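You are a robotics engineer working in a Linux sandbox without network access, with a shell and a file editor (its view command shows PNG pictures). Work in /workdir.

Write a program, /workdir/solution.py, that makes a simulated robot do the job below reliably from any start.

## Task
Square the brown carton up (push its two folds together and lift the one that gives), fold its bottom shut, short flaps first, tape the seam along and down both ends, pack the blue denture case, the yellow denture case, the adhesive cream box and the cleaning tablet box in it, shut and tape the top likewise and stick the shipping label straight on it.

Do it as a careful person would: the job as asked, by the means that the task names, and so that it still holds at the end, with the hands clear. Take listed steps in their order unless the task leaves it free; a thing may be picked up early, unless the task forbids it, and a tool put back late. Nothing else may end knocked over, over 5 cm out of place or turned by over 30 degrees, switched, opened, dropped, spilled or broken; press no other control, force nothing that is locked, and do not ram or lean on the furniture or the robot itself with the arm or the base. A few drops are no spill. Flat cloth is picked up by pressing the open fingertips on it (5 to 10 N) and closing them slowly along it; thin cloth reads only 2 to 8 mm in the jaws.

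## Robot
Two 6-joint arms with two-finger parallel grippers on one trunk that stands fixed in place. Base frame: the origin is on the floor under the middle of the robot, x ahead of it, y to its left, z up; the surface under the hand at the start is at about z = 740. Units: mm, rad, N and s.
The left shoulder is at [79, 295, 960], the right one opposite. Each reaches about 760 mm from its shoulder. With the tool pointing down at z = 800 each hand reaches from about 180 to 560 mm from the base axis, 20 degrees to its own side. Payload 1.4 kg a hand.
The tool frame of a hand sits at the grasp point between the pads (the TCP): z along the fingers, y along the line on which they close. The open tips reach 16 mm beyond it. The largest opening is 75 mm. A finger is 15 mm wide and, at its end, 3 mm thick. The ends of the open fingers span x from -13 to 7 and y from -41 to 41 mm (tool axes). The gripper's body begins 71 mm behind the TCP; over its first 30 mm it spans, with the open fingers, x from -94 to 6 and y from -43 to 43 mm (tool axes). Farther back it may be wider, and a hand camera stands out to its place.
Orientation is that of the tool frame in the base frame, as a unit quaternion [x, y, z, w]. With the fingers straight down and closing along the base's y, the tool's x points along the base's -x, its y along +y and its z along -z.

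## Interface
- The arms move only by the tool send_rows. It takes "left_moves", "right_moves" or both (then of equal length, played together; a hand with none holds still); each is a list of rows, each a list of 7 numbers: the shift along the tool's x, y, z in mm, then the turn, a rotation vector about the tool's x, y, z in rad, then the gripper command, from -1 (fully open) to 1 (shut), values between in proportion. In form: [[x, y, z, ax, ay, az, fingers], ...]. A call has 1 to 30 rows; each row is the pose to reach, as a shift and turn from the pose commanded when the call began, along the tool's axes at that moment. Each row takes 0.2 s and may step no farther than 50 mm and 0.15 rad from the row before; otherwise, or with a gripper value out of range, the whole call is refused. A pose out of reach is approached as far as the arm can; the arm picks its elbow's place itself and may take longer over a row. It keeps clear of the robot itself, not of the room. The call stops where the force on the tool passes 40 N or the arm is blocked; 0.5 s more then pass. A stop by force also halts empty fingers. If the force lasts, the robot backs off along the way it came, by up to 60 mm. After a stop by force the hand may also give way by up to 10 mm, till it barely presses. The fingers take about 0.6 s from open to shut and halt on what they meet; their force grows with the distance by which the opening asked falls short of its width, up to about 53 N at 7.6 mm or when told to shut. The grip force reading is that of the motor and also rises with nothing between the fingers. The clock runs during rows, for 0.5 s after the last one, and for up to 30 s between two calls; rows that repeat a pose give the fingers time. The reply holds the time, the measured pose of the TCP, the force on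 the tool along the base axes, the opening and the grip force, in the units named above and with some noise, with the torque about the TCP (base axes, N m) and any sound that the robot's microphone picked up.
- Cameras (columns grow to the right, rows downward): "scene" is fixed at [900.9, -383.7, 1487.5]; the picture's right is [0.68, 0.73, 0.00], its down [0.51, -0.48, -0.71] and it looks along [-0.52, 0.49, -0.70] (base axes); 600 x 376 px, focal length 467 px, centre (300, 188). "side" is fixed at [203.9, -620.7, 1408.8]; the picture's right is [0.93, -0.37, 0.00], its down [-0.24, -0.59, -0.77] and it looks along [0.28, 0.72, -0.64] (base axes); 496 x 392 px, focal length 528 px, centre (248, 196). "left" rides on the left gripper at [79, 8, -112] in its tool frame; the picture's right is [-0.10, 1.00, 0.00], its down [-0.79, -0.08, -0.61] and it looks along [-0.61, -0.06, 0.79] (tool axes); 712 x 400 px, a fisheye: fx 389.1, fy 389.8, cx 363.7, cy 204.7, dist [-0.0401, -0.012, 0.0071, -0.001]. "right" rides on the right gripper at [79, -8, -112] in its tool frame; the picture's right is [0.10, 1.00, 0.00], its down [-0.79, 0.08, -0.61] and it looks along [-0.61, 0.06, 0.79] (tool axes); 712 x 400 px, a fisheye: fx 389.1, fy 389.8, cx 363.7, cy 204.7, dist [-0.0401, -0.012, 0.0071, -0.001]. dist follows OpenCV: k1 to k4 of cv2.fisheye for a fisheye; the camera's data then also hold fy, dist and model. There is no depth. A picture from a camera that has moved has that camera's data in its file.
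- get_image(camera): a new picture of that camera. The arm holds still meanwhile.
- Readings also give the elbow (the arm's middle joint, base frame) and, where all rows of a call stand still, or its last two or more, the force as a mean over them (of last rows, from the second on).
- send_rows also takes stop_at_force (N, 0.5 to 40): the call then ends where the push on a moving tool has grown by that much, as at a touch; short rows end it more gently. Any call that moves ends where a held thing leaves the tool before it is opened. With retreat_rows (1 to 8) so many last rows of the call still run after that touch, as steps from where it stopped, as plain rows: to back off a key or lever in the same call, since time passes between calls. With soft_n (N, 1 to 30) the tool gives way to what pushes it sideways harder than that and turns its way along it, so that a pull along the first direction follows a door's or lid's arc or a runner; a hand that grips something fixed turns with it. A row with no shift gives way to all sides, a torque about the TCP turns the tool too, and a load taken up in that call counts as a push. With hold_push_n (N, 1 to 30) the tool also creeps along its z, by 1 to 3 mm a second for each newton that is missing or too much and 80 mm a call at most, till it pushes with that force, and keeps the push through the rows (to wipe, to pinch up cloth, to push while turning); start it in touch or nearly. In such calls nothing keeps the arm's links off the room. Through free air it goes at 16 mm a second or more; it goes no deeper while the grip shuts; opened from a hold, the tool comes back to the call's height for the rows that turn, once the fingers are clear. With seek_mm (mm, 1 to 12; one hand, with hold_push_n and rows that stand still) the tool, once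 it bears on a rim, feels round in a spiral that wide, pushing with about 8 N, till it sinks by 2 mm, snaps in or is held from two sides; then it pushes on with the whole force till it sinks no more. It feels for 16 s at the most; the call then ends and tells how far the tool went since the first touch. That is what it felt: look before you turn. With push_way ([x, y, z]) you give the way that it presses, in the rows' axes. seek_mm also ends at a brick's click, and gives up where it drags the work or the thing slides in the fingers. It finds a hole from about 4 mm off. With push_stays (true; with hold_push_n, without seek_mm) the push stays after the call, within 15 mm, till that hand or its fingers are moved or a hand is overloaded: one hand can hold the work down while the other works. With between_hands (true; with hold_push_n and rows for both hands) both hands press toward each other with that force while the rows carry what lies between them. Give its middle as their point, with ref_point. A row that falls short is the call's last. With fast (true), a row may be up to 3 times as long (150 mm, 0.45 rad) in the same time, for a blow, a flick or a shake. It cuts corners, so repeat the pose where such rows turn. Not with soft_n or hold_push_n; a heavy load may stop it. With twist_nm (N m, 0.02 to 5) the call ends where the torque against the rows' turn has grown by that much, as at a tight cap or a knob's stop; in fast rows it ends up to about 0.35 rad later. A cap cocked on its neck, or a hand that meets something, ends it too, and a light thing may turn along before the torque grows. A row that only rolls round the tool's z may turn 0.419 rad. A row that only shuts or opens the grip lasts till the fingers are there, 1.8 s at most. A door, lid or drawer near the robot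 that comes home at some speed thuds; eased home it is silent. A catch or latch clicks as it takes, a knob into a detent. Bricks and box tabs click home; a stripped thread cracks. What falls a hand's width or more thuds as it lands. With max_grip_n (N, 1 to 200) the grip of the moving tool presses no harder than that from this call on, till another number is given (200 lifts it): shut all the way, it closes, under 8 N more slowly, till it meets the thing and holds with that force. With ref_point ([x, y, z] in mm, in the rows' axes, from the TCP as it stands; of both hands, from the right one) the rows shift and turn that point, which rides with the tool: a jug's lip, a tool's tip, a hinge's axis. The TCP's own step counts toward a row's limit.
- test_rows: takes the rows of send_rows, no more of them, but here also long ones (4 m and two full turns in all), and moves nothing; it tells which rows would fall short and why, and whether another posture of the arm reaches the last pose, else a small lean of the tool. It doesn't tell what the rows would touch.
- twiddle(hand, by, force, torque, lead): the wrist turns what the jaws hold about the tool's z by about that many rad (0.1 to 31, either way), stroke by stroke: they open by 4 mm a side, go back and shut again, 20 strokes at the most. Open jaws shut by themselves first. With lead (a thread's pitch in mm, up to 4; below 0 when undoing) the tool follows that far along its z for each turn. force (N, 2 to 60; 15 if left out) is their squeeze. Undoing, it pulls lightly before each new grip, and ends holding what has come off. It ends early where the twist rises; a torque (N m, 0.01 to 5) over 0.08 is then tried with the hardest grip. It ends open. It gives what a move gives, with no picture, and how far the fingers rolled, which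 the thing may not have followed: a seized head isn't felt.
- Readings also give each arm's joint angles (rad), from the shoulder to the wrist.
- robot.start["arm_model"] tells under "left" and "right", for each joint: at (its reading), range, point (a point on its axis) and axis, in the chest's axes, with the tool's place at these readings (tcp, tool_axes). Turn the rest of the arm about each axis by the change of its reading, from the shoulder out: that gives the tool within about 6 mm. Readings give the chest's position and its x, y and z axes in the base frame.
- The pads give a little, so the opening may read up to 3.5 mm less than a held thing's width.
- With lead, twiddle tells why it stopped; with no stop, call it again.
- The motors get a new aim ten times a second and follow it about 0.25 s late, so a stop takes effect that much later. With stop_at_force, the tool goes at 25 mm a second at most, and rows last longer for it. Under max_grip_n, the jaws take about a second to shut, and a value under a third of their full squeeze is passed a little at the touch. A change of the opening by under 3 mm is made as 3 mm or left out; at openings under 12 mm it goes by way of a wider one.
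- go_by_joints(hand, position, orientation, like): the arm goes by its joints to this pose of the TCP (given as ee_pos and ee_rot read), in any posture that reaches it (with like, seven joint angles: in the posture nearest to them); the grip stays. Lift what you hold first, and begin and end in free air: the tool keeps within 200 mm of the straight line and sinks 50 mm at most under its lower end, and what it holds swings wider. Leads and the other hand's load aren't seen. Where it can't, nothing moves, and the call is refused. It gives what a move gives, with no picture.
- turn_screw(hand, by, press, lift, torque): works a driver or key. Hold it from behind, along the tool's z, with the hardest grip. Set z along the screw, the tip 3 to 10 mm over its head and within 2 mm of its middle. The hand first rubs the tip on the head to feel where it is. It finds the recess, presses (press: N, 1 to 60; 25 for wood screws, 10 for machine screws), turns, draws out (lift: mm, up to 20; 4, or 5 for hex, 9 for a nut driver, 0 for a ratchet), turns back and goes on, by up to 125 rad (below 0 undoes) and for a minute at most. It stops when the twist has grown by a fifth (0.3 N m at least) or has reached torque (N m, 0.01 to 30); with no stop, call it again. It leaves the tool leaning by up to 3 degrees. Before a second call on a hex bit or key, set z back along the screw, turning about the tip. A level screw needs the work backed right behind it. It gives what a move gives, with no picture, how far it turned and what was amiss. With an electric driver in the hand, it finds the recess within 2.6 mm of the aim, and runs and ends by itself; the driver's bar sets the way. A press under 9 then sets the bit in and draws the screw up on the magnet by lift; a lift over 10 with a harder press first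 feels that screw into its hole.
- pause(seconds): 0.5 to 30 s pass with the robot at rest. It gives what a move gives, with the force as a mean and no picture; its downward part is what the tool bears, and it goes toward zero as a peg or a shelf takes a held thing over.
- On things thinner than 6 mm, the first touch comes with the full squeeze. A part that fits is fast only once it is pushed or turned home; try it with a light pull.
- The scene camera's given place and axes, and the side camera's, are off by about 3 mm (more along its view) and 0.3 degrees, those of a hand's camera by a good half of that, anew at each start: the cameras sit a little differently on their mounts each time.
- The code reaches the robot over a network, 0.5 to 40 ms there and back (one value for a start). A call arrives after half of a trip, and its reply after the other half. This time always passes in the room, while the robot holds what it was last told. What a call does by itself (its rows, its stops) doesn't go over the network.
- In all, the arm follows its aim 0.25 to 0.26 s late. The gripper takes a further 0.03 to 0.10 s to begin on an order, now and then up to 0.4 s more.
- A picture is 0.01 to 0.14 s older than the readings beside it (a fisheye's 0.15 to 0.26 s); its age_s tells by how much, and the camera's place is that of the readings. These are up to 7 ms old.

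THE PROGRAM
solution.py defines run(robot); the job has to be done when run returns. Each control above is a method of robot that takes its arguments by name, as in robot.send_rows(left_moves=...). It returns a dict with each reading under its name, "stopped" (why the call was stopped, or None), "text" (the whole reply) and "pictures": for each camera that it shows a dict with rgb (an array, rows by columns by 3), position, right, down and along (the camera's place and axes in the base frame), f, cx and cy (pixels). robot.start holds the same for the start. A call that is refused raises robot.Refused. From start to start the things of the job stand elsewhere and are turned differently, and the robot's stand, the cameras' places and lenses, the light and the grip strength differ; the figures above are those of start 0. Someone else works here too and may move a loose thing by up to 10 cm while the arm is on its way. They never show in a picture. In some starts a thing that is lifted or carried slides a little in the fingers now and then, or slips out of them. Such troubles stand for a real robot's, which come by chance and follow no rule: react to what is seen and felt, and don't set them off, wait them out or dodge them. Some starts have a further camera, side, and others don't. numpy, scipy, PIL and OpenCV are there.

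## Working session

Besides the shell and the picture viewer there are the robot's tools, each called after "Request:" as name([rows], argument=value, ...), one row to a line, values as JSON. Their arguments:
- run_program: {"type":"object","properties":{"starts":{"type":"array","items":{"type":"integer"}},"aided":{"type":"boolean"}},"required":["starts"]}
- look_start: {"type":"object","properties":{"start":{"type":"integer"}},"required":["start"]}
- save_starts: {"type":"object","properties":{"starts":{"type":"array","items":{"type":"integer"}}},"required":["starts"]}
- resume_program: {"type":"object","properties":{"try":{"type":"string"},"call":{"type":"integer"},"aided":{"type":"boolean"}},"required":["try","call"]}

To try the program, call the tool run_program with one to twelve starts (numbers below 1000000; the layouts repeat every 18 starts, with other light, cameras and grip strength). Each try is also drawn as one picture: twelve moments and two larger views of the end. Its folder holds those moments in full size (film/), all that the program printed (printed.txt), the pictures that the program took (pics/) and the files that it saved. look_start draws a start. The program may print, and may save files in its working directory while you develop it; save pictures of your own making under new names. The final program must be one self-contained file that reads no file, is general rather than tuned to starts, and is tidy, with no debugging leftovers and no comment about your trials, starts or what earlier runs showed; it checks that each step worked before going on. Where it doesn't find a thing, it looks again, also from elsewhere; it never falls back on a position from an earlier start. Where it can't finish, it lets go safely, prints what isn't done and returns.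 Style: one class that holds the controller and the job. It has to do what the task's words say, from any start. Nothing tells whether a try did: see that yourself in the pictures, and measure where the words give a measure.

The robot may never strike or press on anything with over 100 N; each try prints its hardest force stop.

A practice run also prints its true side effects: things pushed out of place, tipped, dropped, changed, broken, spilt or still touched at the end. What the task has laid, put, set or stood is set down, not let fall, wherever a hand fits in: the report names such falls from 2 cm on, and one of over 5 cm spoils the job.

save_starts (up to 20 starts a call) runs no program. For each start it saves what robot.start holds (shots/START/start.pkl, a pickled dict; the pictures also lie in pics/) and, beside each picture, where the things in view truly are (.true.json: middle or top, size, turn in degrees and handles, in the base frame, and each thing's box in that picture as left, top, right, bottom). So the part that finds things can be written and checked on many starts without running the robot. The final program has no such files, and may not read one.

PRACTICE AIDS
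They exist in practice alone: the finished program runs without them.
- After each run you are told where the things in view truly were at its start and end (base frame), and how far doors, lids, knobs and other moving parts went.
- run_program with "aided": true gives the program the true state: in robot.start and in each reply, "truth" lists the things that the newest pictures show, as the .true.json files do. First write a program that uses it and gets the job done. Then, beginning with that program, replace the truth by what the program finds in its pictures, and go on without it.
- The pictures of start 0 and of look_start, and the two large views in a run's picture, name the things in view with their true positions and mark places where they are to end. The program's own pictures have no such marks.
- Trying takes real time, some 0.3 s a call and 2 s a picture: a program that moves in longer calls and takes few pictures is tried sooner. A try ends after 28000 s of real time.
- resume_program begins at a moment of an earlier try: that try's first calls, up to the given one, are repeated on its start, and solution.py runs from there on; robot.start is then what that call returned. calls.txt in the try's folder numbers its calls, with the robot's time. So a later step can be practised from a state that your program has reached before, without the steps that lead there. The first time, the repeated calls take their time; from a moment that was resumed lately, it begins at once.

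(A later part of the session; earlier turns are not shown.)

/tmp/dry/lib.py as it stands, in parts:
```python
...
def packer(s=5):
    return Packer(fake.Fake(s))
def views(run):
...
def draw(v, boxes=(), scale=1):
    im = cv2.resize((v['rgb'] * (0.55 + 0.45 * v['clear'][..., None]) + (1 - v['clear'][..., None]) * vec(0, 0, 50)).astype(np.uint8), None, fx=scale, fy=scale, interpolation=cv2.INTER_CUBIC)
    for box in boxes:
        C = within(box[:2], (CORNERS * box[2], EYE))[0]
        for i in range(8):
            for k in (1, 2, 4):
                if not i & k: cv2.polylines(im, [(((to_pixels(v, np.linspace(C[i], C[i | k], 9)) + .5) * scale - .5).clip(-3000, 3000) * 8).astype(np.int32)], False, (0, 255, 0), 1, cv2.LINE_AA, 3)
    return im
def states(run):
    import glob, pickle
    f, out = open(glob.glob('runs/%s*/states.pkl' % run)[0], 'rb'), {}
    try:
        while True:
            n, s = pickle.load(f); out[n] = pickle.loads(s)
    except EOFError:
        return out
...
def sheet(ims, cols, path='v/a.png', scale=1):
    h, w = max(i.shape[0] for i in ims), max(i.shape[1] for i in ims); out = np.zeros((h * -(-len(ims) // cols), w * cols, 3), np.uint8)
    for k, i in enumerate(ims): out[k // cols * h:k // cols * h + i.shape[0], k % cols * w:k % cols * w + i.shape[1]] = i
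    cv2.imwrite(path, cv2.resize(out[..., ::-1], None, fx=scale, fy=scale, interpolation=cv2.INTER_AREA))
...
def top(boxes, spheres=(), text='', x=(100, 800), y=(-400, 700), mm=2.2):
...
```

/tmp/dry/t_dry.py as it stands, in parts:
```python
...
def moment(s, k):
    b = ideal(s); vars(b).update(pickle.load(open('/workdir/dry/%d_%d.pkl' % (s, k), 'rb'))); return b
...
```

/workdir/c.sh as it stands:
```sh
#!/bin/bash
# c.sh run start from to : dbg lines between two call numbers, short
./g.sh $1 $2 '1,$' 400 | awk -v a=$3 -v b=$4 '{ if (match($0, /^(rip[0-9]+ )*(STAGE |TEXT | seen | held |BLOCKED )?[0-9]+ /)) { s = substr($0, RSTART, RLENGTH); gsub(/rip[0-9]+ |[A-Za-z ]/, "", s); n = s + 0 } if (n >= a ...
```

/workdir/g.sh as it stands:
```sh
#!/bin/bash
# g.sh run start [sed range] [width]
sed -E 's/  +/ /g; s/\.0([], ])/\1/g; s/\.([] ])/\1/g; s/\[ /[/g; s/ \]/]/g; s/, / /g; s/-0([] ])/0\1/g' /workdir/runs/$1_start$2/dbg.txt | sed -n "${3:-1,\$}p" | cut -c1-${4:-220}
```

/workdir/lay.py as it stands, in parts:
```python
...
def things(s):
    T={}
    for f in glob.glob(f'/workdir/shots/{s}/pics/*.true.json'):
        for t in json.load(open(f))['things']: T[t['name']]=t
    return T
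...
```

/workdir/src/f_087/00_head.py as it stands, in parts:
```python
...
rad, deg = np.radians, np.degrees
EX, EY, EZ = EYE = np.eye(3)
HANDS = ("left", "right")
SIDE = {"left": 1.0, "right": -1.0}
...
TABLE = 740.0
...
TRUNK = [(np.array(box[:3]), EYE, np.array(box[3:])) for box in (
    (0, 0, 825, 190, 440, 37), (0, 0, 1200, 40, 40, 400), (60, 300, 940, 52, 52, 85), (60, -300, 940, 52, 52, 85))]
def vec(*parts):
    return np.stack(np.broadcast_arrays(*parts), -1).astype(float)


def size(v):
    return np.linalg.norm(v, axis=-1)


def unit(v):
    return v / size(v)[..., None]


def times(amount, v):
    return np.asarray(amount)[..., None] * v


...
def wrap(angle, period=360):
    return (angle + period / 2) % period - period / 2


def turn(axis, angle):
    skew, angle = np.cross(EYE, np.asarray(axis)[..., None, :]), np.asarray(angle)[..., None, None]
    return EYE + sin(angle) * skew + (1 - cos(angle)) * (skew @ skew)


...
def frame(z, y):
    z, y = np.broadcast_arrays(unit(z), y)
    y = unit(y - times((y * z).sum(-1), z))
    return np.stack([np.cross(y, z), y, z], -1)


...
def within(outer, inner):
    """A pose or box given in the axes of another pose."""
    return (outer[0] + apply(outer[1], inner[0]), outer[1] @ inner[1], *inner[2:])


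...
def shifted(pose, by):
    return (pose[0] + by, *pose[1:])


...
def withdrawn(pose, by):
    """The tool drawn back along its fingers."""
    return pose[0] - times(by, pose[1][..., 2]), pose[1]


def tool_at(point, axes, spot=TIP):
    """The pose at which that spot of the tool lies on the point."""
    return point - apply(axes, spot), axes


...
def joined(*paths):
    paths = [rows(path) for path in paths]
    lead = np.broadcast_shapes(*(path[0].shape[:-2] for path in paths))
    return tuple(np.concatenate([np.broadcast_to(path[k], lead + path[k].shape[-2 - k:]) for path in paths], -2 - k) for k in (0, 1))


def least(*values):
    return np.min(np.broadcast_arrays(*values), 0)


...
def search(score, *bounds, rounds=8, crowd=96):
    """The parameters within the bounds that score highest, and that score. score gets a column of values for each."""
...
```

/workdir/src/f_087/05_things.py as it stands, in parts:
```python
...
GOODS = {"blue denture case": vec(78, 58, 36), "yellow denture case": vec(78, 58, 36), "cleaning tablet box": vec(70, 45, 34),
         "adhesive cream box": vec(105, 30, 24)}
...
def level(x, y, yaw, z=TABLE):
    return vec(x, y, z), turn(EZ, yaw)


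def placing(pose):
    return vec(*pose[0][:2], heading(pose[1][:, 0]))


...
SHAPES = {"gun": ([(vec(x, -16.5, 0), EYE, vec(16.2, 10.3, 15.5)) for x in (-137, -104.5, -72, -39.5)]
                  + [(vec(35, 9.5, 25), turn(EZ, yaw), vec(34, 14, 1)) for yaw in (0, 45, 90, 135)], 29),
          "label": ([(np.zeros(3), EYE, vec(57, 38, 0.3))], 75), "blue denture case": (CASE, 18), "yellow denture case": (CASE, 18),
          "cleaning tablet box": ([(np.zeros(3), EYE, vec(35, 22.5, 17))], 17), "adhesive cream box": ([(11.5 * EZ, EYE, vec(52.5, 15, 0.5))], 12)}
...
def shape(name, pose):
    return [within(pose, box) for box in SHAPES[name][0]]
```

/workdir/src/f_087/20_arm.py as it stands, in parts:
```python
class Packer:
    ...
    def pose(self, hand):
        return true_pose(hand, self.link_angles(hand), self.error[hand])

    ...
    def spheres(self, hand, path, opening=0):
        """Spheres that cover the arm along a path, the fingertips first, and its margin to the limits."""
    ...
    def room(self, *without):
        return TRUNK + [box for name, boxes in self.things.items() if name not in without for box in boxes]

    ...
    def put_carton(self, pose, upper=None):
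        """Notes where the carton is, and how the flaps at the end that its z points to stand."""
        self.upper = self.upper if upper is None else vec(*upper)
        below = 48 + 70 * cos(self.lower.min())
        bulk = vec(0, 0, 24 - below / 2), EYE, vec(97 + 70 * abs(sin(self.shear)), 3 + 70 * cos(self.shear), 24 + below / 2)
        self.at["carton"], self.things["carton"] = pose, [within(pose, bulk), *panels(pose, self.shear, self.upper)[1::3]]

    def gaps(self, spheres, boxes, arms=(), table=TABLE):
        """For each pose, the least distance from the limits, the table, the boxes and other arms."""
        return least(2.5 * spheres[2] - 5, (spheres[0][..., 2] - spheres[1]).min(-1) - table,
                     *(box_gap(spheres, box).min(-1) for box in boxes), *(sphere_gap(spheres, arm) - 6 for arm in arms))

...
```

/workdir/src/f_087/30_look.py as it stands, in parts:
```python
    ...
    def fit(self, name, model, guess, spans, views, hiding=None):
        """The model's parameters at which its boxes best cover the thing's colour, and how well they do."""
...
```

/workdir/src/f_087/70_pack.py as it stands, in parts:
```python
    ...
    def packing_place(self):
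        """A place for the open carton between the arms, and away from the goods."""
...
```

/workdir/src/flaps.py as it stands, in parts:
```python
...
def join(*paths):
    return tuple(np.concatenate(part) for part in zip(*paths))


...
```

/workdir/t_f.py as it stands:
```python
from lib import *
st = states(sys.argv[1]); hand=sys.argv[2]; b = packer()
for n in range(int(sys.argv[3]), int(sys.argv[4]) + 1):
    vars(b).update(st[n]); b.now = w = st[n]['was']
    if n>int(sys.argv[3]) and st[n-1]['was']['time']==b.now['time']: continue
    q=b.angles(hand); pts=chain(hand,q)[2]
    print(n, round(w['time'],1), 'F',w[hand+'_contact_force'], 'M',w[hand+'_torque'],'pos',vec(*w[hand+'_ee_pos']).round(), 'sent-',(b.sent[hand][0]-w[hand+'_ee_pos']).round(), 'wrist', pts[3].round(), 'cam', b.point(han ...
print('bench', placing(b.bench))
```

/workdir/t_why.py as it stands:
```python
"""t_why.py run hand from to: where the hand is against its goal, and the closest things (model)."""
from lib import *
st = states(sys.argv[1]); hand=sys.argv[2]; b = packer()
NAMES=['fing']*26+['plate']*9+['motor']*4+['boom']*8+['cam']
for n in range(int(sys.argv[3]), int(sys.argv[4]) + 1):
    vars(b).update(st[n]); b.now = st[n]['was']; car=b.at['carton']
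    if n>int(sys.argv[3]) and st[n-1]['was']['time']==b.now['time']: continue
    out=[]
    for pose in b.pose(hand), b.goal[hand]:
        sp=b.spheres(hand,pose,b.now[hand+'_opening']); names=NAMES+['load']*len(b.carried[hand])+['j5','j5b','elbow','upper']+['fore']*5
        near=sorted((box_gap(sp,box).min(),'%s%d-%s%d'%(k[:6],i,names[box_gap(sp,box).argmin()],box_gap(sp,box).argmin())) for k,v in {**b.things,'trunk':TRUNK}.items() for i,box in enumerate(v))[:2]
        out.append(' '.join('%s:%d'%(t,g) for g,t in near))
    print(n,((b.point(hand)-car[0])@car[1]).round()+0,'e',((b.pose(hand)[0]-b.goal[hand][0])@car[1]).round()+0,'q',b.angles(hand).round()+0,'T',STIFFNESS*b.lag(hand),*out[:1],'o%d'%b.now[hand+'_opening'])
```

```bash
cd /workdir && echo 43; ./c.sh 087 43 560 760 170 | grep -v "^pair\|seen.*carton" | head -70; echo 45;  ./c.sh 087 45 520 680 170 | grep -v "^pair" | head -70
```

```text
43
562 set [437 -57 748] 27 |r [471 -116 875] e [1 -2 0] 0 F [0 0 1]
STAGE 571 753s the long flaps don't stay out
577 spread btf=-40 Ftf=-40 [437 -59 748] 28 |l [2 94 76] e [-1 0 1] 1 F [1 -3 -2] |r [2 -94 75] e [0 0 0] 1 F [0 0 1]
STAGE 586 785s cleaning tablet box
plan cleaning tablet box right 11.3
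 seen 589 cleani q96 [-0.3 3.6 -0.8]
594 at cleaning tablet box btf=-15 Ftf=-15 [437 -57 748] 27 |r [-4 0 5] e [0 -1 0] 0 F [0 0 1]
width 44.2 12.9
604 down btf=-15 Ftf=-15 [437 -57 748] 27 |r [-33 32 0] e [3 -1 4] 1 F [0 0 1]
 item [1.5 -5.8 6] 16
 in [390.9 -31.5 26.7] 0.9
 inside [-34 38 -27] [0]
STAGE 617 848s blue denture case
plan blue denture case left -13.0
fetch left 5.3
 seen 620 blue d q94 [2.7 0.2 0.2]
625 at blue denture case btf=-15 Ftf=-15 [437 -57 748] 27 |l [0 1 1] e [0 1 1] 0 F [0 0 -1]
width 63.2 11.7
633 down btf=-15 [437 -57 748] 27 |l [201 150 -28] e [0 0 -2] 0 F [-1 0 1]
 item [-3.6 -1.7 -4] 4
 seen 644 blue d q95 [2 3.5 2.5]
 inside [-34 38 -27] [0]
STAGE 644 896s blue denture case
plan blue denture case left -3.1
 seen 648 blue d q94 [5.3 3.8 -0.2]
653 at blue denture case btf=-15 Ftf=-15 [437 -57 748] 27 |l [-14 -3 6] e [0 -1 0] 0 F [0 0 -1]
width 59.8 14.1
663 down btf=-15 Ftf=-15 [437 -57 748] 27 |l [51 17 8] e [0 -4 8] 1 F [1 -1 -2]
 item [-0.6 -1.5 8] 21
 in [482.8 -25.4 -62] 0.0
 inside [-34 38 -27] [54 7 -26] [0 0]
STAGE 676 960s yellow denture case
plan yellow denture case left -38.5
fetch right -5.8
 seen 679 yellow q93 [3 2.4 2.1]
684 at yellow denture case btf=-15 Ftf=-15 [437 -57 748] 27 |r [-1 10 14] e [-1 10 15] 2 F [1 0 -2]
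MOVED 685 yellow denture case [15 6 -2] -5 [412 42]
width 32 11.6
 seen 694 yellow q83 [0.7 3.7 -0.6]
 inside [-34 38 -27] [54 7 -26] [0 0]
STAGE 694 997s yellow denture case
plan yellow denture case left -48.9
fetch right -23.3
 seen 698 yellow q89 [3.3 13.3 -0.6]
703 at yellow denture case btf=-15 Ftf=-15 [437 -57 748] 27 |r [6 6 19] e [10 5 19] 4 F [-2 -2 -1]
MOVED 704 yellow denture case [34 19 -1] -5 [300 53]
width 0 43.6
 seen 714 yellow q78 [1 1.4 0.6]
 inside [-34 38 -27] [54 7 -26] [0 0]
STAGE 714 1042s yellow denture case
plan yellow denture case right -88.3
fetch right -44.5
travel right -9 [58 44 31 21 12 -10 -13]
 seen 717 yellow q88 [12.9 17.1 0.6]
45
521 spread btf=-39 Ftf=-41 [2 -71 -1] |l [0 94 74] e [0 0 -1] 1 F [0 -1 -1] |r [15 -96 80] e [4 1 1] 2 F [0 0 1]
 seen 530 carton q83 [438 -5 791] 39 err [1 1 0] [0 0 0] shear 0.2 +0 flaps [0 -16 1 -15] [0 -1 0 0]
STAGE 530 755s blue denture case
plan blue denture case left -2.1
fetch left 8.3
 seen 533 blue d q94 [0.8 1.8 2.3]
538 at blue denture case btf=-14 Ftf=-15 [183 -267 33] |l [4 0 0] e [1 0 -4] 0 F [0 -1 1]
width 60.4 12.8
546 down btf=-14 Ftf=-15 [-1 71 -1] |l [216 75 -30] e [-1 2 -4] 0 F [-1 1 2]
 item [-1.7 -1.9 -0.9] 4
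 seen 557 blue d q93 [0.9 1.5 3.7]
 inside []
STAGE 557 811s blue denture case
plan blue denture case left 6.7
 seen 560 blue d q93 [0.4 1.2 1]
566 at blue denture case btf=-14 Ftf=-15 [438 -6 748] 39 |l [-11 1 5] e [1 1 -1] 0 F [0 0 0]
width 57.6 15.2
576 down btf=-14 Ftf=-15 [438 -6 748] 39 |l [52 30 0] e [1 -1 1] 0 F [0 0 1]
 item [0 0.3 1] 19
 in [469.4 51.1 -49.2] 0.9
 seen 589 carton q85 [438 -5 791] 39 err [1 1 0] [0 0 1] shear 0.2 +0 flaps [0 -16 1 -15] [0 -1 0 1]
 inside [59 22 -25] [0]
STAGE 589 879s cleaning tablet box
plan cleaning tablet box right -21.9
fetch right -38.5
travel right -7 [47 52 48 41 20 4 -16]
MOVED 590 brown carton [-7 -36 1] 16 [218 266]
 seen 592 cleani q47 [1.2 1.6 0.6]
MOVED 593 brown carton [-15 -1 -1] 2 [232 311]
 seen 599 cleani q90 [0.9 1.1 0.6]
travel right -3 [46 46 45 35 2 -9 -16]
MOVED 600 brown carton [4 -24 2] 8 [285 259]
MOVED 602 brown carton [9 -28 4] 10 [290 268]
MOVED 603 brown carton [8 -8 13] 3 [299 278]
BLOCKED 603 27.4
MOVED 604 brown carton [17 -8 21] 2 [292 286]
605 at cleaning tablet box btf=-13 Ftf=-15 [464 -67 772] 80 t110 |r [24 -2 47] e [19 -3 42] 6 F [1 2 -8]
width 0 40.2
MOVED 608 brown carton [-28 4 -47] 0 [275 227]
 seen 615 cleani q89 [1.2 1.4 0.6]
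 inside [33 -43 -25] [0]
STAGE 615 946s cleaning tablet box
plan cleaning tablet box right -21.9
fetch right -38.7
travel right -3 [46 46 45 39 1 -9 -16]
 seen 618 cleani q2 [1.2 1.4 0.6]
 seen 625 cleani q89 [0.9 1.4 0.6]
travel right -3 [46 45 45 39 1 -9 -16]
MOVED 628 brown carton [13 -24 4] 9 [312 267]
MOVED 629 brown carton [6 -2 13] 1 [319 276]
BLOCKED 629 27.3
MOVED 630 brown carton [7 6 18] -3 [310 282]
631 at cleaning tablet box btf=-24 [463 -78 768] 85 t106 |r [17 -3 39] e [12 -4 34] 4 F [7 3 -11]
width 0 0.1
MOVED 634 brown carton [-27 1 -37] 1 [292 234]
 seen 641 cleani q89 [0.9 1.1 1.5]
 inside [26 -41 -25] [1]
STAGE 641 1011s cleaning tablet box
plan cleaning tablet box right -22.6
fetch right -38.5
travel right -3 [46 46 45 36 2 -8 -16]
 seen 644 cleani q2 [0.9 1.1 1.5]
 seen 651 cleani q89 [1.2 1.1 1.5]
travel right -3 [46 44 42 39 4 -9 -16]
MOVED 654 brown carton [8 -8 9] 3 [325 274]
MOVED 655 brown carton [11 -4 15] 2 [322 287]
MOVED 656 brown carton [9 -4 19] 1 [311 284]
657 at cleaning tablet box btf=-16 Ftf=-15 [450 -87 778] 87 t116 |r [10 -1 30] e [3 -1 26] 2 F [8 3 -11]
MOVED 658 cleaning tablet box [-1 17 0] 10 [306 26]
width 0 6.3
```

```bash
cd /workdir && python t_why.py 087_start43 right 678 686;  python t_f.py 087_start43 right 678 686; echo 49; ./c.sh 087 49 560 680 170 | grep -v "^pair" | head -50; tail -20 lib.py
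```

```text
678 [ 166. -110.   22.] e [-2.  1.  0.] q [ 14.  62.  52.  41.  81. 103.] T [ 0.1  1.5 -1.6 -0.   0.1  0.1] carton4-fing23:8 carton0-fing23:17 o74
680 [ 171. -108.   18.] e [-1.  4.  0.] q [ 14.  64.  48.  43.  80. 102.] T [-0.3  1.9 -2.1  0.2 -0.  -0.1] carton4-fing23:9 carton0-fing23:15 o74
681 [ 179. -109.    1.] e [ 1.  3. -1.] q [ 14.  68.  44.  43.  80. 102.] T [-0.2  1.6 -1.9  0.1  0.  -0. ] carton0-fing23:15 carton4-fing23:15 o74
682 [ 185. -109.  -13.] e [0. 2. 0.] q [ 15.  72.  40.  43.  81. 102.] T [-0.3  1.4 -1.6  0.1  0.   0.1] yellow0-fing3:13 carton0-fing23:17 o74
683 [ 200. -110.  -18.] e [ 7. -1. 15.] q [ 15.  76.  33.  44.  81. 102.] T [-0.3  3.1 -1.3  0.3  0.1  0. ] yellow0-fing3:-1 label1-plate26:7 o74
684 [ 203. -111.  -19.] e [10. -1. 15.] q [ 15.  77.  32.  44.  81. 102.] T [-0.3  3.2  1.   0.3  0.1  0. ] yellow0-fing3:-5 label1-plate26:5 o74
685 [ 209. -110.  -12.] e [16.  0. 21.] q [ 15.  77.  31.  43.  80. 103.] T [-0.2  3.   2.1  0.5  0.3 -0. ] yellow0-fing1:-4 label1-fing25:-2 o32
686 [ 182. -109.    2.] e [-10.   1. -24.] q [ 15.  77.  25.  56.  81. 102.] T [-0.3  1.7 -5.   0.3  0.   0. ] label1-fing25:22 carton4-plate32:24 o0
678 975.3 F [-4.4, -1.3, 0.2] M [0.0, 0.04, 0.06] pos [631. -82. 836.] sent- [ 3.  1. -5.] wrist [ 575. -167.  974.] cam [581. -24. 959.]
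680 976.0 F [-4.3, 0.1, 0.7] M [-0.03, -0.01, -0.04] pos [636. -80. 832.] sent- [-0. -2. -6.] wrist [ 581. -167.  970.] cam [582. -22. 955.]
681 976.8 F [-10.4, -2.6, 1.1] M [-0.01, -0.02, -0.01] pos [643. -77. 816.] sent- [ 1. -1. -5.] wrist [ 588. -163.  954.] cam [589. -19. 938.]
682 977.5 F [-9.8, -2.4, 0.4] M [0.02, -0.03, 0.03] pos [648. -74. 801.] sent- [ 0. -3. -6.] wrist [ 594. -161.  939.] cam [595. -16. 924.]
683 979.0 F [-8.1, -2.4, 2.0] M [-0.01, -0.08, 0.03] pos [660. -69. 795.] sent- [ -6.  -6. -21.] wrist [ 602. -157.  931.] cam [604. -12. 918.]
684 979.7 F [1.1, 0.3, 2.4] M [0.03, -0.09, 0.0] pos [663. -68. 794.] sent- [-14.  -9. -33.] wrist [ 604. -157.  930.] cam [606. -12. 917.]
685 986.0 F [2.8, 1.6, 6.0] M [-0.55, 0.16, 0.02] pos [668. -66. 802.] sent- [-19. -11. -40.] wrist [ 606. -157.  933.] cam [609. -11. 923.]
686 989.5 F [-7.9, -3.1, 0.3] M [0.03, -0.07, 0.1] pos [646. -75. 816.] sent- [ 3. -2.  6.] wrist [ 599. -158.  959.] cam [600. -14. 941.]
bench [487.6  22.7  -3.4]
49
562 at yellow denture case btf=-14 Ftf=-15 [-151 163 32] |l [-1 0 5] e [0 0 0] 0 F [0 0 0]
width 59.4 8.8
travel left -30 [16 28 32 30 24 19 16]
571 down btf=-14 Ftf=-15 [-3 -71 -1] |l [-142 -135 -26] e [-1 1 -1] 0 F [1 -1 1]
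 item [-0.7 2.6 -2.5] 2
 seen 583 yellow q94 [1.2 -1.7 1.1]
 inside [58 29 -26] [0]
STAGE 583 852s yellow denture case
plan yellow denture case left 9.0
watch right [548.3 25.1 15.4 48] 7.2
 seen 588 yellow q62 [-1.6 -3.2 -2]
593 at yellow denture case btf=-14 [-93 -125 32] |l [-1 1 5] e [-1 1 0] 0 F [0 0 1]
width 59.4 13.0
604 down btf=-14 Ftf=-15 [-3 -71 -1] |l [-26 -30 2] e [1 -3 5] 0 F [0 0 0]
 item [-2.7 -0.7 7] 22
 in [431.4 10.3 41.7] 0.5
 seen 617 carton q90 [424 53 791] 39 err [3 -1 0] [0 0 1] shear 0.2 -1 flaps [0 -15 0 -15] [1 1 0 -2]
 inside [59 30 -26] [-25 -32 -26] [0 5]
STAGE 617 927s cleaning tablet box
plan cleaning tablet box right -25.2
fetch left -24.1
travel right -6 [47 48 42 41 41 27 -12]
 seen 620 cleani q36 [3.3 -2.1 -0.1]
 seen 627 cleani q98 [3.1 -1.4 -0.1]
travel right -4 [45 45 39 18 10 0 -12]
BLOCKED 629 54.1
MOVED 630 brown carton [14 -126 5] 44 [262 282]
631 at cleaning tablet box btf=-35 [455 -38 751] 92 t93 |r [19 1 40] e [15 0 36] 5 F [0 1 -6]
width 0.1 0.1
MOVED 635 brown carton [-24 -2 0] -9 [340 226]
 seen 641 cleani q96 [4.1 -1.4 -0.3]
 inside [-32 -24 -26] [-57 -117 -26] [0 5]
STAGE 641 978s cleaning tablet box
plan cleaning tablet box right -24.9
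fetch left -24.4
travel right -4 [49 46 26 14 9 3 -11]
 seen 644 cleani q0 [4.1 -1.4 -0.3]
 seen 651 cleani q96 [3.6 -1.6 -0.3]
travel right -5 [51 44 24 9 5 -2 -11]
MOVED 654 brown carton [8 -7 10] 2 [356 280]
MOVED 655 brown carton [7 -2 13] 1 [352 290]
657 at cleaning tablet box btf=-29 [431 -55 763] 87 t102 |r [13 1 32] e [11 1 28] 4 F [-1 0 -5]
width 0 0.0
MOVED 660 brown carton [-15 -1 -29] 0 [340 249]
 seen 667 cleani q83 [3.9 -2.3 -0.3]
 inside [-37 -30 -26] [-61 -124 -26] [0 4]
STAGE 667 1025s cleaning tablet box
plan cleaning tablet box right -25.5
fetch left -23.3
travel right -4 [45 38 27 13 5 -2 -12]
def sheet(ims, cols, path='v/a.png', scale=1):
    h, w = max(i.shape[0] for i in ims), max(i.shape[1] for i in ims); out = np.zeros((h * -(-len(ims) // cols), w * cols, 3), np.uint8)
    for k, i in enumerate(ims): out[k // cols * h:k // cols * h + i.shape[0], k % cols * w:k % cols * w + i.shape[1]] = i
    cv2.imwrite(path, cv2.resize(out[..., ::-1], None, fx=scale, fy=scale, interpolation=cv2.INTER_AREA))
def rect(view, pose, u=(-300, 700), v=(-700, 500), mm=3, z=0):
    U, V = np.meshgrid(np.arange(u[1], u[0], -mm), np.arange(v[1], v[0], -mm), indexing='ij')
    px = to_pixels(view, within(pose, (vec(U, V, z), EYE))[0]).astype(np.float32)
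    return cv2.remap(view['rgb'], px[..., 0], px[..., 1], cv2.INTER_LINEAR)
def top(boxes, spheres=(), text='', x=(100, 800), y=(-400, 700), mm=2.2):
    im = np.full((int((x[1] - x[0]) / mm), int((y[1] - y[0]) / mm), 3), 255, np.uint8)
    px = lambda p: np.int32(vec(y[1] - p[..., 1], x[1] - p[..., 0]) / mm)
    for k in range(-400, 801, 100):
        cv2.line(im, px(vec(k, -400)).tolist(), px(vec(k, 700)).tolist(), (225, 225, 225)); cv2.line(im, px(vec(0, k)).tolist(), px(vec(900, k)).tolist(), (225, 225, 225) if k else (150, 150, 150))
    col = {'blue': (0, 0, 255), 'yell': (220, 180, 0), 'clea': (160, 0, 200), 'adhe': (0, 160, 0), 'gun': (255, 0, 0), 'cart': (150, 90, 30)}
    for n, box in ([(n, x) for n, xs in boxes.items() for x in xs] if isinstance(boxes, dict) else [('', b) for b in boxes]):
        cv2.polylines(im, [cv2.convexHull(px(within(box[:2], (CORNERS * box[2], EYE))[0]))], True, col.get(n[:4], (90, 90, 90)), 1)
    for c, r in spheres:
        for p, k in zip(c.reshape(-1, 3), np.resize(r, c.size // 3)): cv2.circle(im, px(p).tolist(), int(k / mm), (0, 150, 150))
    cv2.putText(im, str(text), (5, 22), 0, 0.7, (0, 0, 0), 2); im[:, -1] = 0; im[-1] = 0
    return im
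```

```bash
cd /workdir && cat > t_ov.py <<'E'
from t_dry import *
ims=[]
for s in range(18):
    b=moment(s,7); place=b.packing_place(); b.put_carton(place,(0,-15,0,-15))
    ims.append(top({**b.things,'t':TRUNK[:1]}, text=s, x=(120,760), y=(-330,560), mm=2.7))
sheet(ims,5)
E
python t_ov.py
```

```text
(no output)
```

View /workdir/v/a.png

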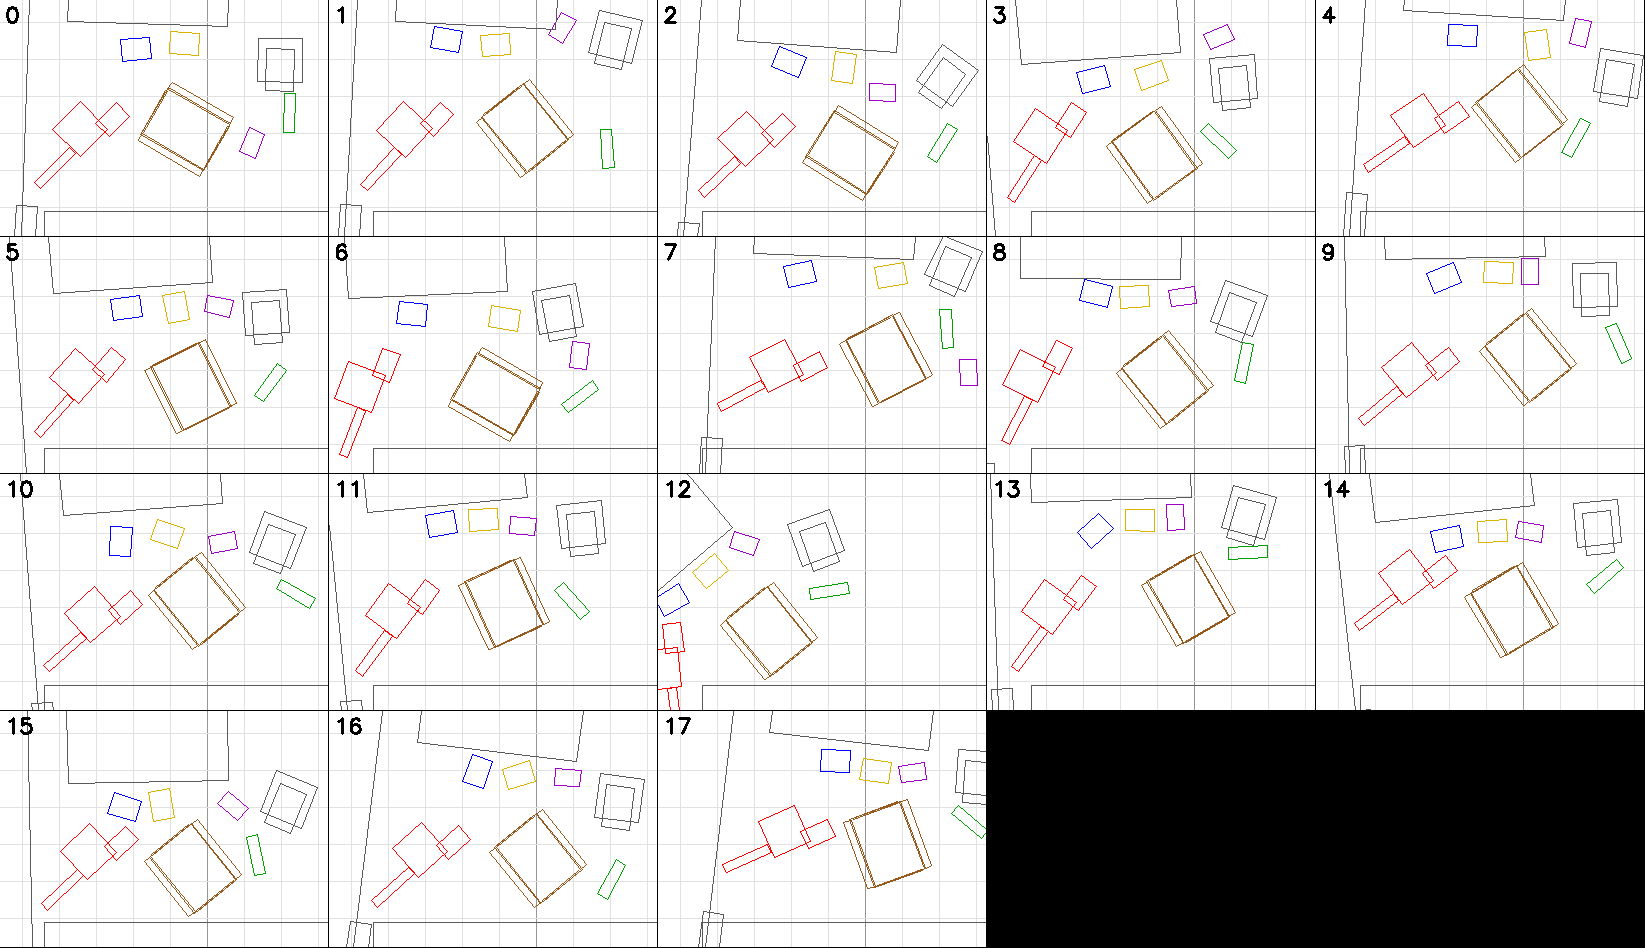

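```bash
cd /workdir && cat > t_tk.py <<'E'
from t_dry import *
def best_take(b,name,hand,slant,room,tw=12):
    box=b.things[name][0]; half,wide=box[2],min(75,2*box[2][1]+24); out=[]
    for facing in 0,180:
        def path(along,lean,tilt,twist):
            grip = tool_at(vec(along, 0, half[2] - 12 - abs(tilt) * half[1] / 90), turn(EY, lean) @ frame(-EZ, EY))
            taking = within((box[0], box[1] @ turn(EZ, facing + twist) @ turn(EX, tilt)), grip)
            return joined(withdrawn(taking, 60), taking, shifted(withdrawn(taking,30), 30 * EZ))
        def score(along,lean,tilt,twist):
            return least(b.gaps(b.spheres(hand,path(along,lean,tilt,twist),wide),room,table=TABLE-8).min(-1),30)- (abs(along) / 8 + abs(lean) / 30 + abs(tilt) / 2 + abs(twist) / 4)[:, 0]
        w,s=search(score,(-15,15),(-55,55),(-slant,slant),(-tw,tw),crowd=48,rounds=6); out.append((s,w))
    return max(out,key=lambda o:o[0])
if __name__=='__main__':
  for s in range(18):
    b=moment(s,7); line=[]
    for name in GOODS:
        r=[(*best_take(b,name,h,20,b.room(name,'carton')),h) for h in HANDS]
        line.append(name[:2]+' '+' '.join('%s%d(%d;%d,%d,%d)'%(h[0].upper(),sc,size((b.at[name][0]-vec(60,300*SIDE[h],0))[:2]),w[1],w[2],w[3]) for sc,w,h in r if sc>-15))
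    print(s,' | '.join(line),flush=True)
E
time python t_tk.py
```

```text
0 bl L24(577;37,0,10) | ye L4(629;-39,13,8) R-11(686;-46,-17,-11) | cl L27(525;-14,0,0) R29(361;0,0,0) | ad L10(654;-50,0,-11) R18(402;-12,0,0)
1 bl L8(596;14,12,-12) | ye L18(608;-46,2,11) R-9(708;-55,-20,-12) | cl L0(726;-53,0,0) R4(665;-53,0,12) | ad L16(574;22,0,-1) R19(317;0,0,0)
2 bl L23(540;-35,0,-9) R-4(734;-55,-13,-10) | ye L28(571;-24,0,2) R24(628;-46,0,0) | cl L24(568;-31,0,3) R27(517;-14,0,0) | ad L15(596;-28,0,-3) R18(327;-8,0,0)
3 bl L26(485;-14,0,0) | ye L27(530;-16,0,0) R0(647;18,18,-7) | cl L-14(702;-55,8,-6) | ad L19(484;0,0,0) R18(396;-8,0,0)
4 bl L5(619;24,-14,12) | ye L22(670;-52,0,-6) R25(635;-40,0,-3) | cl R10(629;-45,-6,-12) | ad L17(550;-18,0,0) R19(364;0,0,0)
5 bl L23(514;6,0,0) | ye L28(552;-23,0,0) R25(637;-42,0,-1) | cl L13(610;-39,5,12) R14(579;-20,-8,1) | ad L17(561;-20,0,0) R18(332;-3,0,0)
6 bl L22(493;24,0,-11) | ye L28(525;14,0,0) R4(615;-23,-16,0) | cl L25(563;-29,0,0) R25(422;-33,0,0) | ad L18(497;-7,0,0) R19(324;0,0,0)
7 bl L19(612;-47,1,12) | ye L4(701;-55,11,12) R-8(640;9,20,-12) | cl L-2(667;35,19,-3) R29(334;0,0,0) | ad L-1(688;-54,-10,-11) R18(459;-7,0,0)
8 bl L14(548;-24,-4,-5) | ye L18(556;4,-6,0) | cl L16(602;-38,2,2) R-3(632;-23,-19,-9) | ad L16(563;-23,0,0) R18(396;-12,0,0)
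9 bl L24(596;-41,0,8) | ye L1(647;26,-17,9) | cl L1(685;-48,0,0) R4(669;-53,0,12) | ad R18(415;-7,0,0)
10 bl L29(522;-13,0,0) | ye L12(571;0,-11,4) R21(675;-48,0,-11) | cl L22(618;-43,0,8) R11(576;-21,-9,-4) | ad L-4(657;-44,14,7) R17(381;-15,0,0)
11 bl L19(566;20,-1,12) | ye L15(597;20,-8,7) | cl L10(618;-40,8,11) R-11(653;-28,-18,1) | ad L13(533;-5,-4,0) R19(411;0,0,0)
12 bl L17(423;19,0,-4) | ye L23(452;3,0,0) | cl L27(512;-17,0,0) | ad L16(433;12,0,-6) R14(553;-32,-1,0)
13 bl L29(547;-23,0,0) | ye L14(595;18,-8,11) R-14(728;-55,-20,-12) | cl L15(633;-52,0,11) R13(680;-50,3,7) | ad L-2(660;-55,9,10) R-1(512;32,-11,12)
14 bl L8(532;-2,11,4) | ye L18(586;-36,4,3) R3(666;-44,-13,-11) | cl L6(629;-41,11,9) R4(613;18,13,12) | ad L13(671;-47,0,-1) R18(431;9,0,-2)
15 bl L25(446;1,0,-4) R2(683;-53,2,4) | ye L22(479;-46,0,5) R21(614;-50,0,11) | cl L10(577;0,-12,6) R28(500;-9,0,0) | ad L19(531;6,0,0) R18(353;-10,0,0)
16 bl L28(555;-19,0,0) | ye L27(583;-33,0,2) R4(630;-40,-12,-11) | cl L5(646;-39,12,7) R15(563;-16,-8,4) | ad L4(559;-13,-10,-2) R19(263;0,0,0)
17 bl L19(606;-53,1,12) R-3(680;-42,-17,-11) | ye L9(630;-42,8,10) R21(602;-39,-1,-3) | cl L7(683;-50,9,9) R15(560;-3,9,0) | ad R15(400;29,0,8)
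real	0m27.:00s
user	0m27.496s
sys	0m0.563s
```

```bash
cd /workdir && cat > t_z.py <<'E'
from lib import *
for run in sys.argv[1:]:
    V=views(run); st=states(run); b=packer(); calls=[v['call'] for v in V]; ims=[]
    for v in V:
        n=v['call']
        if v['camera'] not in HANDS or n-1 in calls or n+1 in calls or n<400: continue
        vars(b).update(st[n]); b.now=st[n]['was']; h=v['camera']
        for name in GOODS:
            if name in b.load or size(b.at[name][0]-b.pose(h)[0])>110 or name not in v['T']: continue
            t=v['T'][name]; tr=vec(*t['centre'][:2],t['yaw'],t['centre'][2]); out=[]
            for sp in 0,12:
                f,q=b.fit(name,lambda *p: shape(name,level(*p)),(*placing(b.at[name]),TABLE+SHAPES[name][1]),(15,15,30,sp),[v]); e=f-tr; e[2]=wrap(e[2],90); out+=[e.round()+0,'q%d'%(100*q)]
            eye=v['pose'][0]; ray=unit(b.at[name][0]-eye)
            f,q=b.fit(name,lambda x,y,w,d: shape(name,shifted(level(x,y,w,TABLE+SHAPES[name][1]),times(d,ray))),(*placing(b.at[name]),0),(15,15,30,20),[v]); e=vec(*f[:2],TABLE+SHAPES[name][1])+f[3]*ray-t['centre']
            print(run[-2:],n,h[0],name[:2],'r%d'%size((b.at[name][0]-vec(60,300*SIDE[h],0))[:2]),'el%d'%deg(np.arcsin(-ray[2])),*out[:2],'| depth',e.round()+0,'q%d'%(100*q))
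E
time python t_z.py 087_start43 087_start39 087_start45 087_start37 087_start40 087_start36
```

```text
43 589 r cl r333 el60 [-1.  3. -1.  0.] q96 | depth [-2.  3.  3.] q96
43 620 l bl r615 el35 [3. 0. 0. 0.] q94 | depth [ 3. -1.  0.] q94
43 648 l bl r504 el32 [ 5.  3. -1.  0.] q94 | depth [ 5.  4. -1.] q94
43 679 r ye r641 el64 [3. 2. 1. 0.] q94 | depth [ 4.  2. -1.] q94
43 698 r ye r666 el32 [ 4. 15. -1.  0.] q90 | depth [ 3. 14.  0.] q89
43 717 r ye r708 el64 [14. 18.  2.  0.] q88 | depth [14. 17.  3.] q89
39 569 l bl r487 el62 [ 0. -2.  0.  0.] q94 | depth [ 1. -2. -2.] q95
39 601 l ye r532 el52 [ 1. -3.  0.  0.] q66 | depth [ 2. -7. -6.] q64
39 632 l cl r705 el13 [ 3. -5.  0.  0.] q96 | depth [ 1. -2.  1.] q96
45 533 l bl r597 el35 [1. 2. 0. 0.] q94 | depth [ 2. -1. -3.] q94
45 560 l bl r510 el47 [1. 1. 1. 0.] q94 | depth [ 3.  1. -3.] q94
45 592 r cl r671 el34 [-25.  -9. -39.   0.] q46 | depth [  6.  -8. -17.] q36
45 618 r cl r670 el25 [ 45. -15.   1.   0.] q0 | depth [ 86. -13. -20.] q1
45 644 r cl r670 el26 [ 45. -15.   1.   0.] q0 | depth [ 85. -12. -20.] q0
45 670 r cl r676 el22 [ 4.  2. 10.  0.] q49 | depth [ 30.  12. -17.] q67
45 733 r cl r676 el22 [4. 3. 0. 0.] q94 | depth [3. 3. 0.] q94
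45 764 l ye r647 el68 [1. 3. 0. 0.] q91 | depth [ 2.  2. -2.] q90
37 530 l ye r609 el80 [ 1. -4.  0.  0.] q77 | depth [ 1. -4. -2.] q76
37 561 l bl r598 el51 [ 1. -4. -4.  0.] q95 | depth [ 3. -2. -4.] q95
37 589 l bl r272 el56 [ 0. -3. -1.  0.] q95 | depth [ 0. -2. -1.] q95
37 621 r cl r662 el29 [-1. -3.  1.  0.] q94 | depth [ 1. -3. -3.] q94
37 648 r cl r460 el56 [72. 88. 13.  0.] q0 | depth [ 97.  79. -41.] q0
37 651 r cl r421 el54 [-1. -4. -1.  0.] q94 | depth [ 0. -5. -2.] q94
37 683 r ad r314 el65 [-1. -4.  0.  0.] q94 | depth [-1. -4.  1.] q94
40 531 r cl r631 el30 [29. -4. -1.  0.] q73 | depth [ 58. -12. -18.] q77
40 534 r cl r653 el24 [32. -7.  0.  0.] q69 | depth [ 64. -16. -17.] q73
40 574 r ye r637 el23 [4. 3. 4. 0.] q92 | depth [ 6.  4. -2.] q91
40 574 r cl r649 el18 [12. -2.  3.  0.] q76 | depth [23. -7. -4.] q75
40 601 r cl r329 el48 [1. 0. 1. 0.] q96 | depth [2. 1. 1.] q96
40 633 r ye r637 el30 [4. 2. 2. 0.] q93 | depth [ 6.  4. -3.] q92
40 660 r ye r360 el42 [ 4. -1.  0.  0.] q90 | depth [ 6. -1. -2.] q92
40 692 l bl r621 el35 [ 1. -1.  1.  0.] q94 | depth [ 2. -3. -2.] q95
40 719 l bl r505 el47 [1. 1. 1. 0.] q92 | depth [ 5.  0. -3.] q93
40 751 r ad r366 el76 [1. 1. 0. 0.] q96 | depth [1. 1. 3.] q96
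40 780 l ad r368 el32 [ 3. -1.  0.  0.] q92 | depth [ 6. -2. -2.] q92
36 594 r cl r360 el43 [ 3. -5.  0.  0.] q84 | depth [ 3. -5.  0.] q84
36 626 l bl r580 el37 [ 1. -9. -1.  0.] q95 | depth [ 1. -8.  1.] q95
36 653 l bl r480 el48 [ 3. -2. -1.  0.] q91 | depth [ 3. -2.  0.] q92
36 685 l ye r632 el66 [ 1. -7. -2.  0.] q89 | depth [ 1. -8. -1.] q89
36 717 l ye r575 el87 [-1. -6.  0.  0.] q61 | depth [-1. -5. -1.] q60
36 749 r ad r404 el48 [ 3. -4.  0.  0.] q88 | depth [ 3. -4.  0.] q88
real	0m20.345s
user	0m18.857s
sys	0m1.977s
```

```bash
cd /workdir && cat > t_v.py <<'E'
"""t_v.py run:call:name2 ... : the view with the true (green) box"""
from lib import *
ims=[]; cache={}
for a in sys.argv[1:]:
    run,n,k=a.split(':'); V=cache.get(run) or cache.setdefault(run,views(run)); v=[v for v in V if v['call']==int(n)][0]
    name=[g for g in GOODS if g.startswith(k)]; t=name and v['T'].get(name[0])
    ims.append(draw(v,[(vec(*t['centre']),turn(EZ,t['yaw']),GOODS[name[0]]/2)] if t else []))
sheet(ims,2)
E
python t_v.py 087_start40:531:cl 087_start40:534:cl 087_start43:698:ye 087_start43:717:ye 087_start43:679:ye 087_start45:670:cl; cat f/10_see.py
```

```text
# Colours as ranges: the least and most hue, the least and most saturation, the least brightness, and their worth.
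WHITE, STICKER = (-99, 399, -1, 0.16, 2.1, 1), (-99, 399, -1, 0.2, 1.5, 0)
COLOURS = {"carton": [(20, 46, 0.25, 0.5, 0.2, 1), (20, 60, 0.4, 2, 0.2, 0)], "gun": [(-15, 14, 0.42, 2, 0.3, 1)], "label": [WHITE],
           "blue denture case": [(195, 230, 0.36, 2, 0.3, 1), (198, 228, 0.15, 2, 1.5, 1), STICKER],
           "yellow denture case": [(34, 62, 0.52, 2, 0.5, 1), (44, 66, 0.22, 2, 2.2, 1), STICKER],
           "cleaning tablet box": [(236, 295, 0.11, 2, 0.4, 1)], "adhesive cream box": [WHITE, (110, 185, 0.12, 2, 1, 1)]}
CARD = vec(2.36, 2, 1.5)
GLIMPSED, SEEN, WELL_SEEN = 0.55, 0.7, 0.85
# A finger's and the palm's corners, as the hand's own camera sees them.
FINGER_RIM = np.array([(x, y, z) for x, z, thick in ((7, 16, 3), (-5, 16, 3), (7, -45, 26), (7, -62, 26), (-55, -42, 26), (-97, -56, 26)) for y in (-1, thick)])
PALM_RIM = np.array([(x, y, z) for x in (-97, 6) for y in range(-45, 46, 10) for z in (-64, -88)])
LENS = vec(79, 0, -112)


def aimed(target, far, axes, off=25):
    """The tool's pose at which its camera has the target that far away, and that far off the fingers' line."""
    return tool_at(target, axes, LENS + times(far, vec(-sin(off), 0, cos(off))))


def camera_pose(picture):
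    return vec(*picture["position"]), vec(*(picture[axis] for axis in ("right", "down", "along")))


def sharpened(rgb):
    """The picture with each pixel on the light or the dark side of an edge, not between."""
    rgb = np.float32(cv2.GaussianBlur(rgb, (0, 0), 0.8))
    light, dark = cv2.dilate(rgb, None), cv2.erode(rgb, None)
    return np.uint8(np.where((2 * rgb - light - dark).sum(-1, keepdims=True) > 0, light, dark))


def view_of(camera, picture):
    rgb = np.asarray(picture["rgb"])
    return dict(camera=camera, rgb=rgb, planes=cv2.split(sharpened(rgb)), clear=np.ones(rgb.shape[:2], np.uint8), pose=camera_pose(picture),
                focal=vec(picture["f"], picture.get("fy", picture["f"])), centre=vec(picture["cx"], picture["cy"]), bend=picture.get("dist"))


def to_pixels(view, points):
    local = (points - view["pose"][0]) @ view["pose"][1]
    off = size(local[..., :2]) + 1e-9
    angle = np.minimum(np.arctan2(off, local[..., 2]), 1.5)
    out = np.tan(angle) if view["bend"] is None else angle * np.polyval([*view["bend"][::-1], 1], angle ** 2)
    return view["centre"] + view["focal"] * times(out / off, local[..., :2])


def to_rays(view, pixels):
    """The pixels' directions in the camera's axes."""
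    flat = (pixels - view["centre"]) / view["focal"]
    out = size(flat) + 1e-9
    angle = np.arctan(out)
    for _ in range(0 if view["bend"] is None else 6):
        angle = out / np.polyval([*view["bend"][::-1], 1], angle ** 2)
    return np.concatenate([times(np.sin(angle) / out, flat), np.cos(angle)[..., None]], -1)


def sample(image, pixels):
    return ndimage.map_coordinates(image, [pixels[..., 1], pixels[..., 0]], np.float32, order=1)


def colour(view, pixels):
    return np.stack([sample(plane, pixels) for plane in view["planes"]], -1)


def cover_hull(view, points):
    hull = cv2.convexHull(to_pixels(view, points).astype(np.int32))
    cv2.polylines(cv2.fillConvexPoly(view["clear"], hull, 0), [hull], True, 0, 9)


def cover_spheres(view, centres, radii):
    radii = view["focal"][0] * 1.1 * np.minimum(radii / size(centres - view["pose"][0]), 1)
    for centre, radius in zip(to_pixels(view, centres).astype(int).tolist(), radii):
        cv2.circle(view["clear"], centre, int(radius), 0, -1)


def likeness(rgb, name):
    """From -1 to 1, how much these colours, in shares of grey, are that thing's."""
    hue, saturation, brightness = np.moveaxis(cv2.cvtColor(np.float32(rgb).reshape(1, -1, 3), cv2.COLOR_RGB2HSV).reshape(rgb.shape), -1, 0)
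    hue = (hue + 40) % 360 - 40
    return np.max([least((hue - first) / 4, (last - hue) / 4, (saturation - pale) / 0.04, (deep - saturation) / 0.04, (brightness / dark - 1) / 0.15, worth)
                   for first, last, pale, deep, dark, worth in COLOURS[name]], 0).clip(-1)


def entry(eye, rays, box):
    """At which share of each ray the box begins."""
    start, half = (np.float32(v)[..., None] for v in (apply(back(box[1]), eye - box[0]), box[2]))
    pace = 1 / (np.float32(back(box[1])) @ np.float32(rays.T) + 1e-9)
    middle, depth = -start * pace, half * abs(pace)
    near, far = np.moveaxis(middle - depth, -2, 0), np.moveaxis(middle + depth, -2, 0)
    first, last = np.maximum(np.maximum(*near[:2]), near[2]), np.minimum(np.minimum(*far[:2]), far[2])
    return np.where((first < last) & (first > 0), first, np.inf)


def meeting(eye, rays, boxes):
    return least(*(entry(eye, rays, box) for box in boxes)) < np.inf


def matches(views):
    """Rows of two views' numbers and a ray of each toward what seems the same spot."""
    sift, seen, found = cv2.SIFT_create(1000, contrastThreshold=0.02), [], []
    for i, view in enumerate(views):
        keys, marks = sift.detectAndCompute(cv2.cvtColor(view["rgb"], cv2.COLOR_RGB2GRAY), cv2.erode(view["clear"], np.ones((7, 7))))
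        if len(keys) > 9:
            marks, rays = np.sqrt(marks / marks.sum(1, keepdims=True)), to_rays(view, np.array([key.pt for key in keys]) - 0.25)
            for j, other_marks, other_rays in seen:
                unlike = 1 - marks @ other_marks.T
                best, two = unlike.argmin(1), np.partition(unlike, 1, 1)[:, :2]
                sure = (unlike.argmin(0)[best] == np.arange(len(marks))) & (two[:, 0] < 0.64 * two[:, 1])
                found.append(np.c_[np.full((len(rays), 2), (i, j)), rays, other_rays[best]][sure][::sure.sum() // 60 + 1])
            seen.append((i, marks, rays))
    return np.vstack(found)


def crossing(eyes, axes, pairs):
    """By how many pixels the paired rays miss each other, and whether they meet at a likely place."""
    i, j = pairs[:, :2].T.astype(int)
    one, other, base = np.einsum("nij,nj->ni", axes[i], pairs[:, 2:5]), np.einsum("nij,nj->ni", axes[j], pairs[:, 5:]), eyes[j] - eyes[i]
    normal = np.cross(one, other)
    square = (normal ** 2).sum(1) + 1e-9
    far = np.array([(np.cross(base, ray) * normal).sum(1) / square for ray in (other, one)])
    return 390 * (normal * base).sum(1) / np.sqrt(square) / (np.hypot(*far) + 1e-9), (far > 80).all(0) & (far < 1200).all(0) & (square > 0.01)
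```

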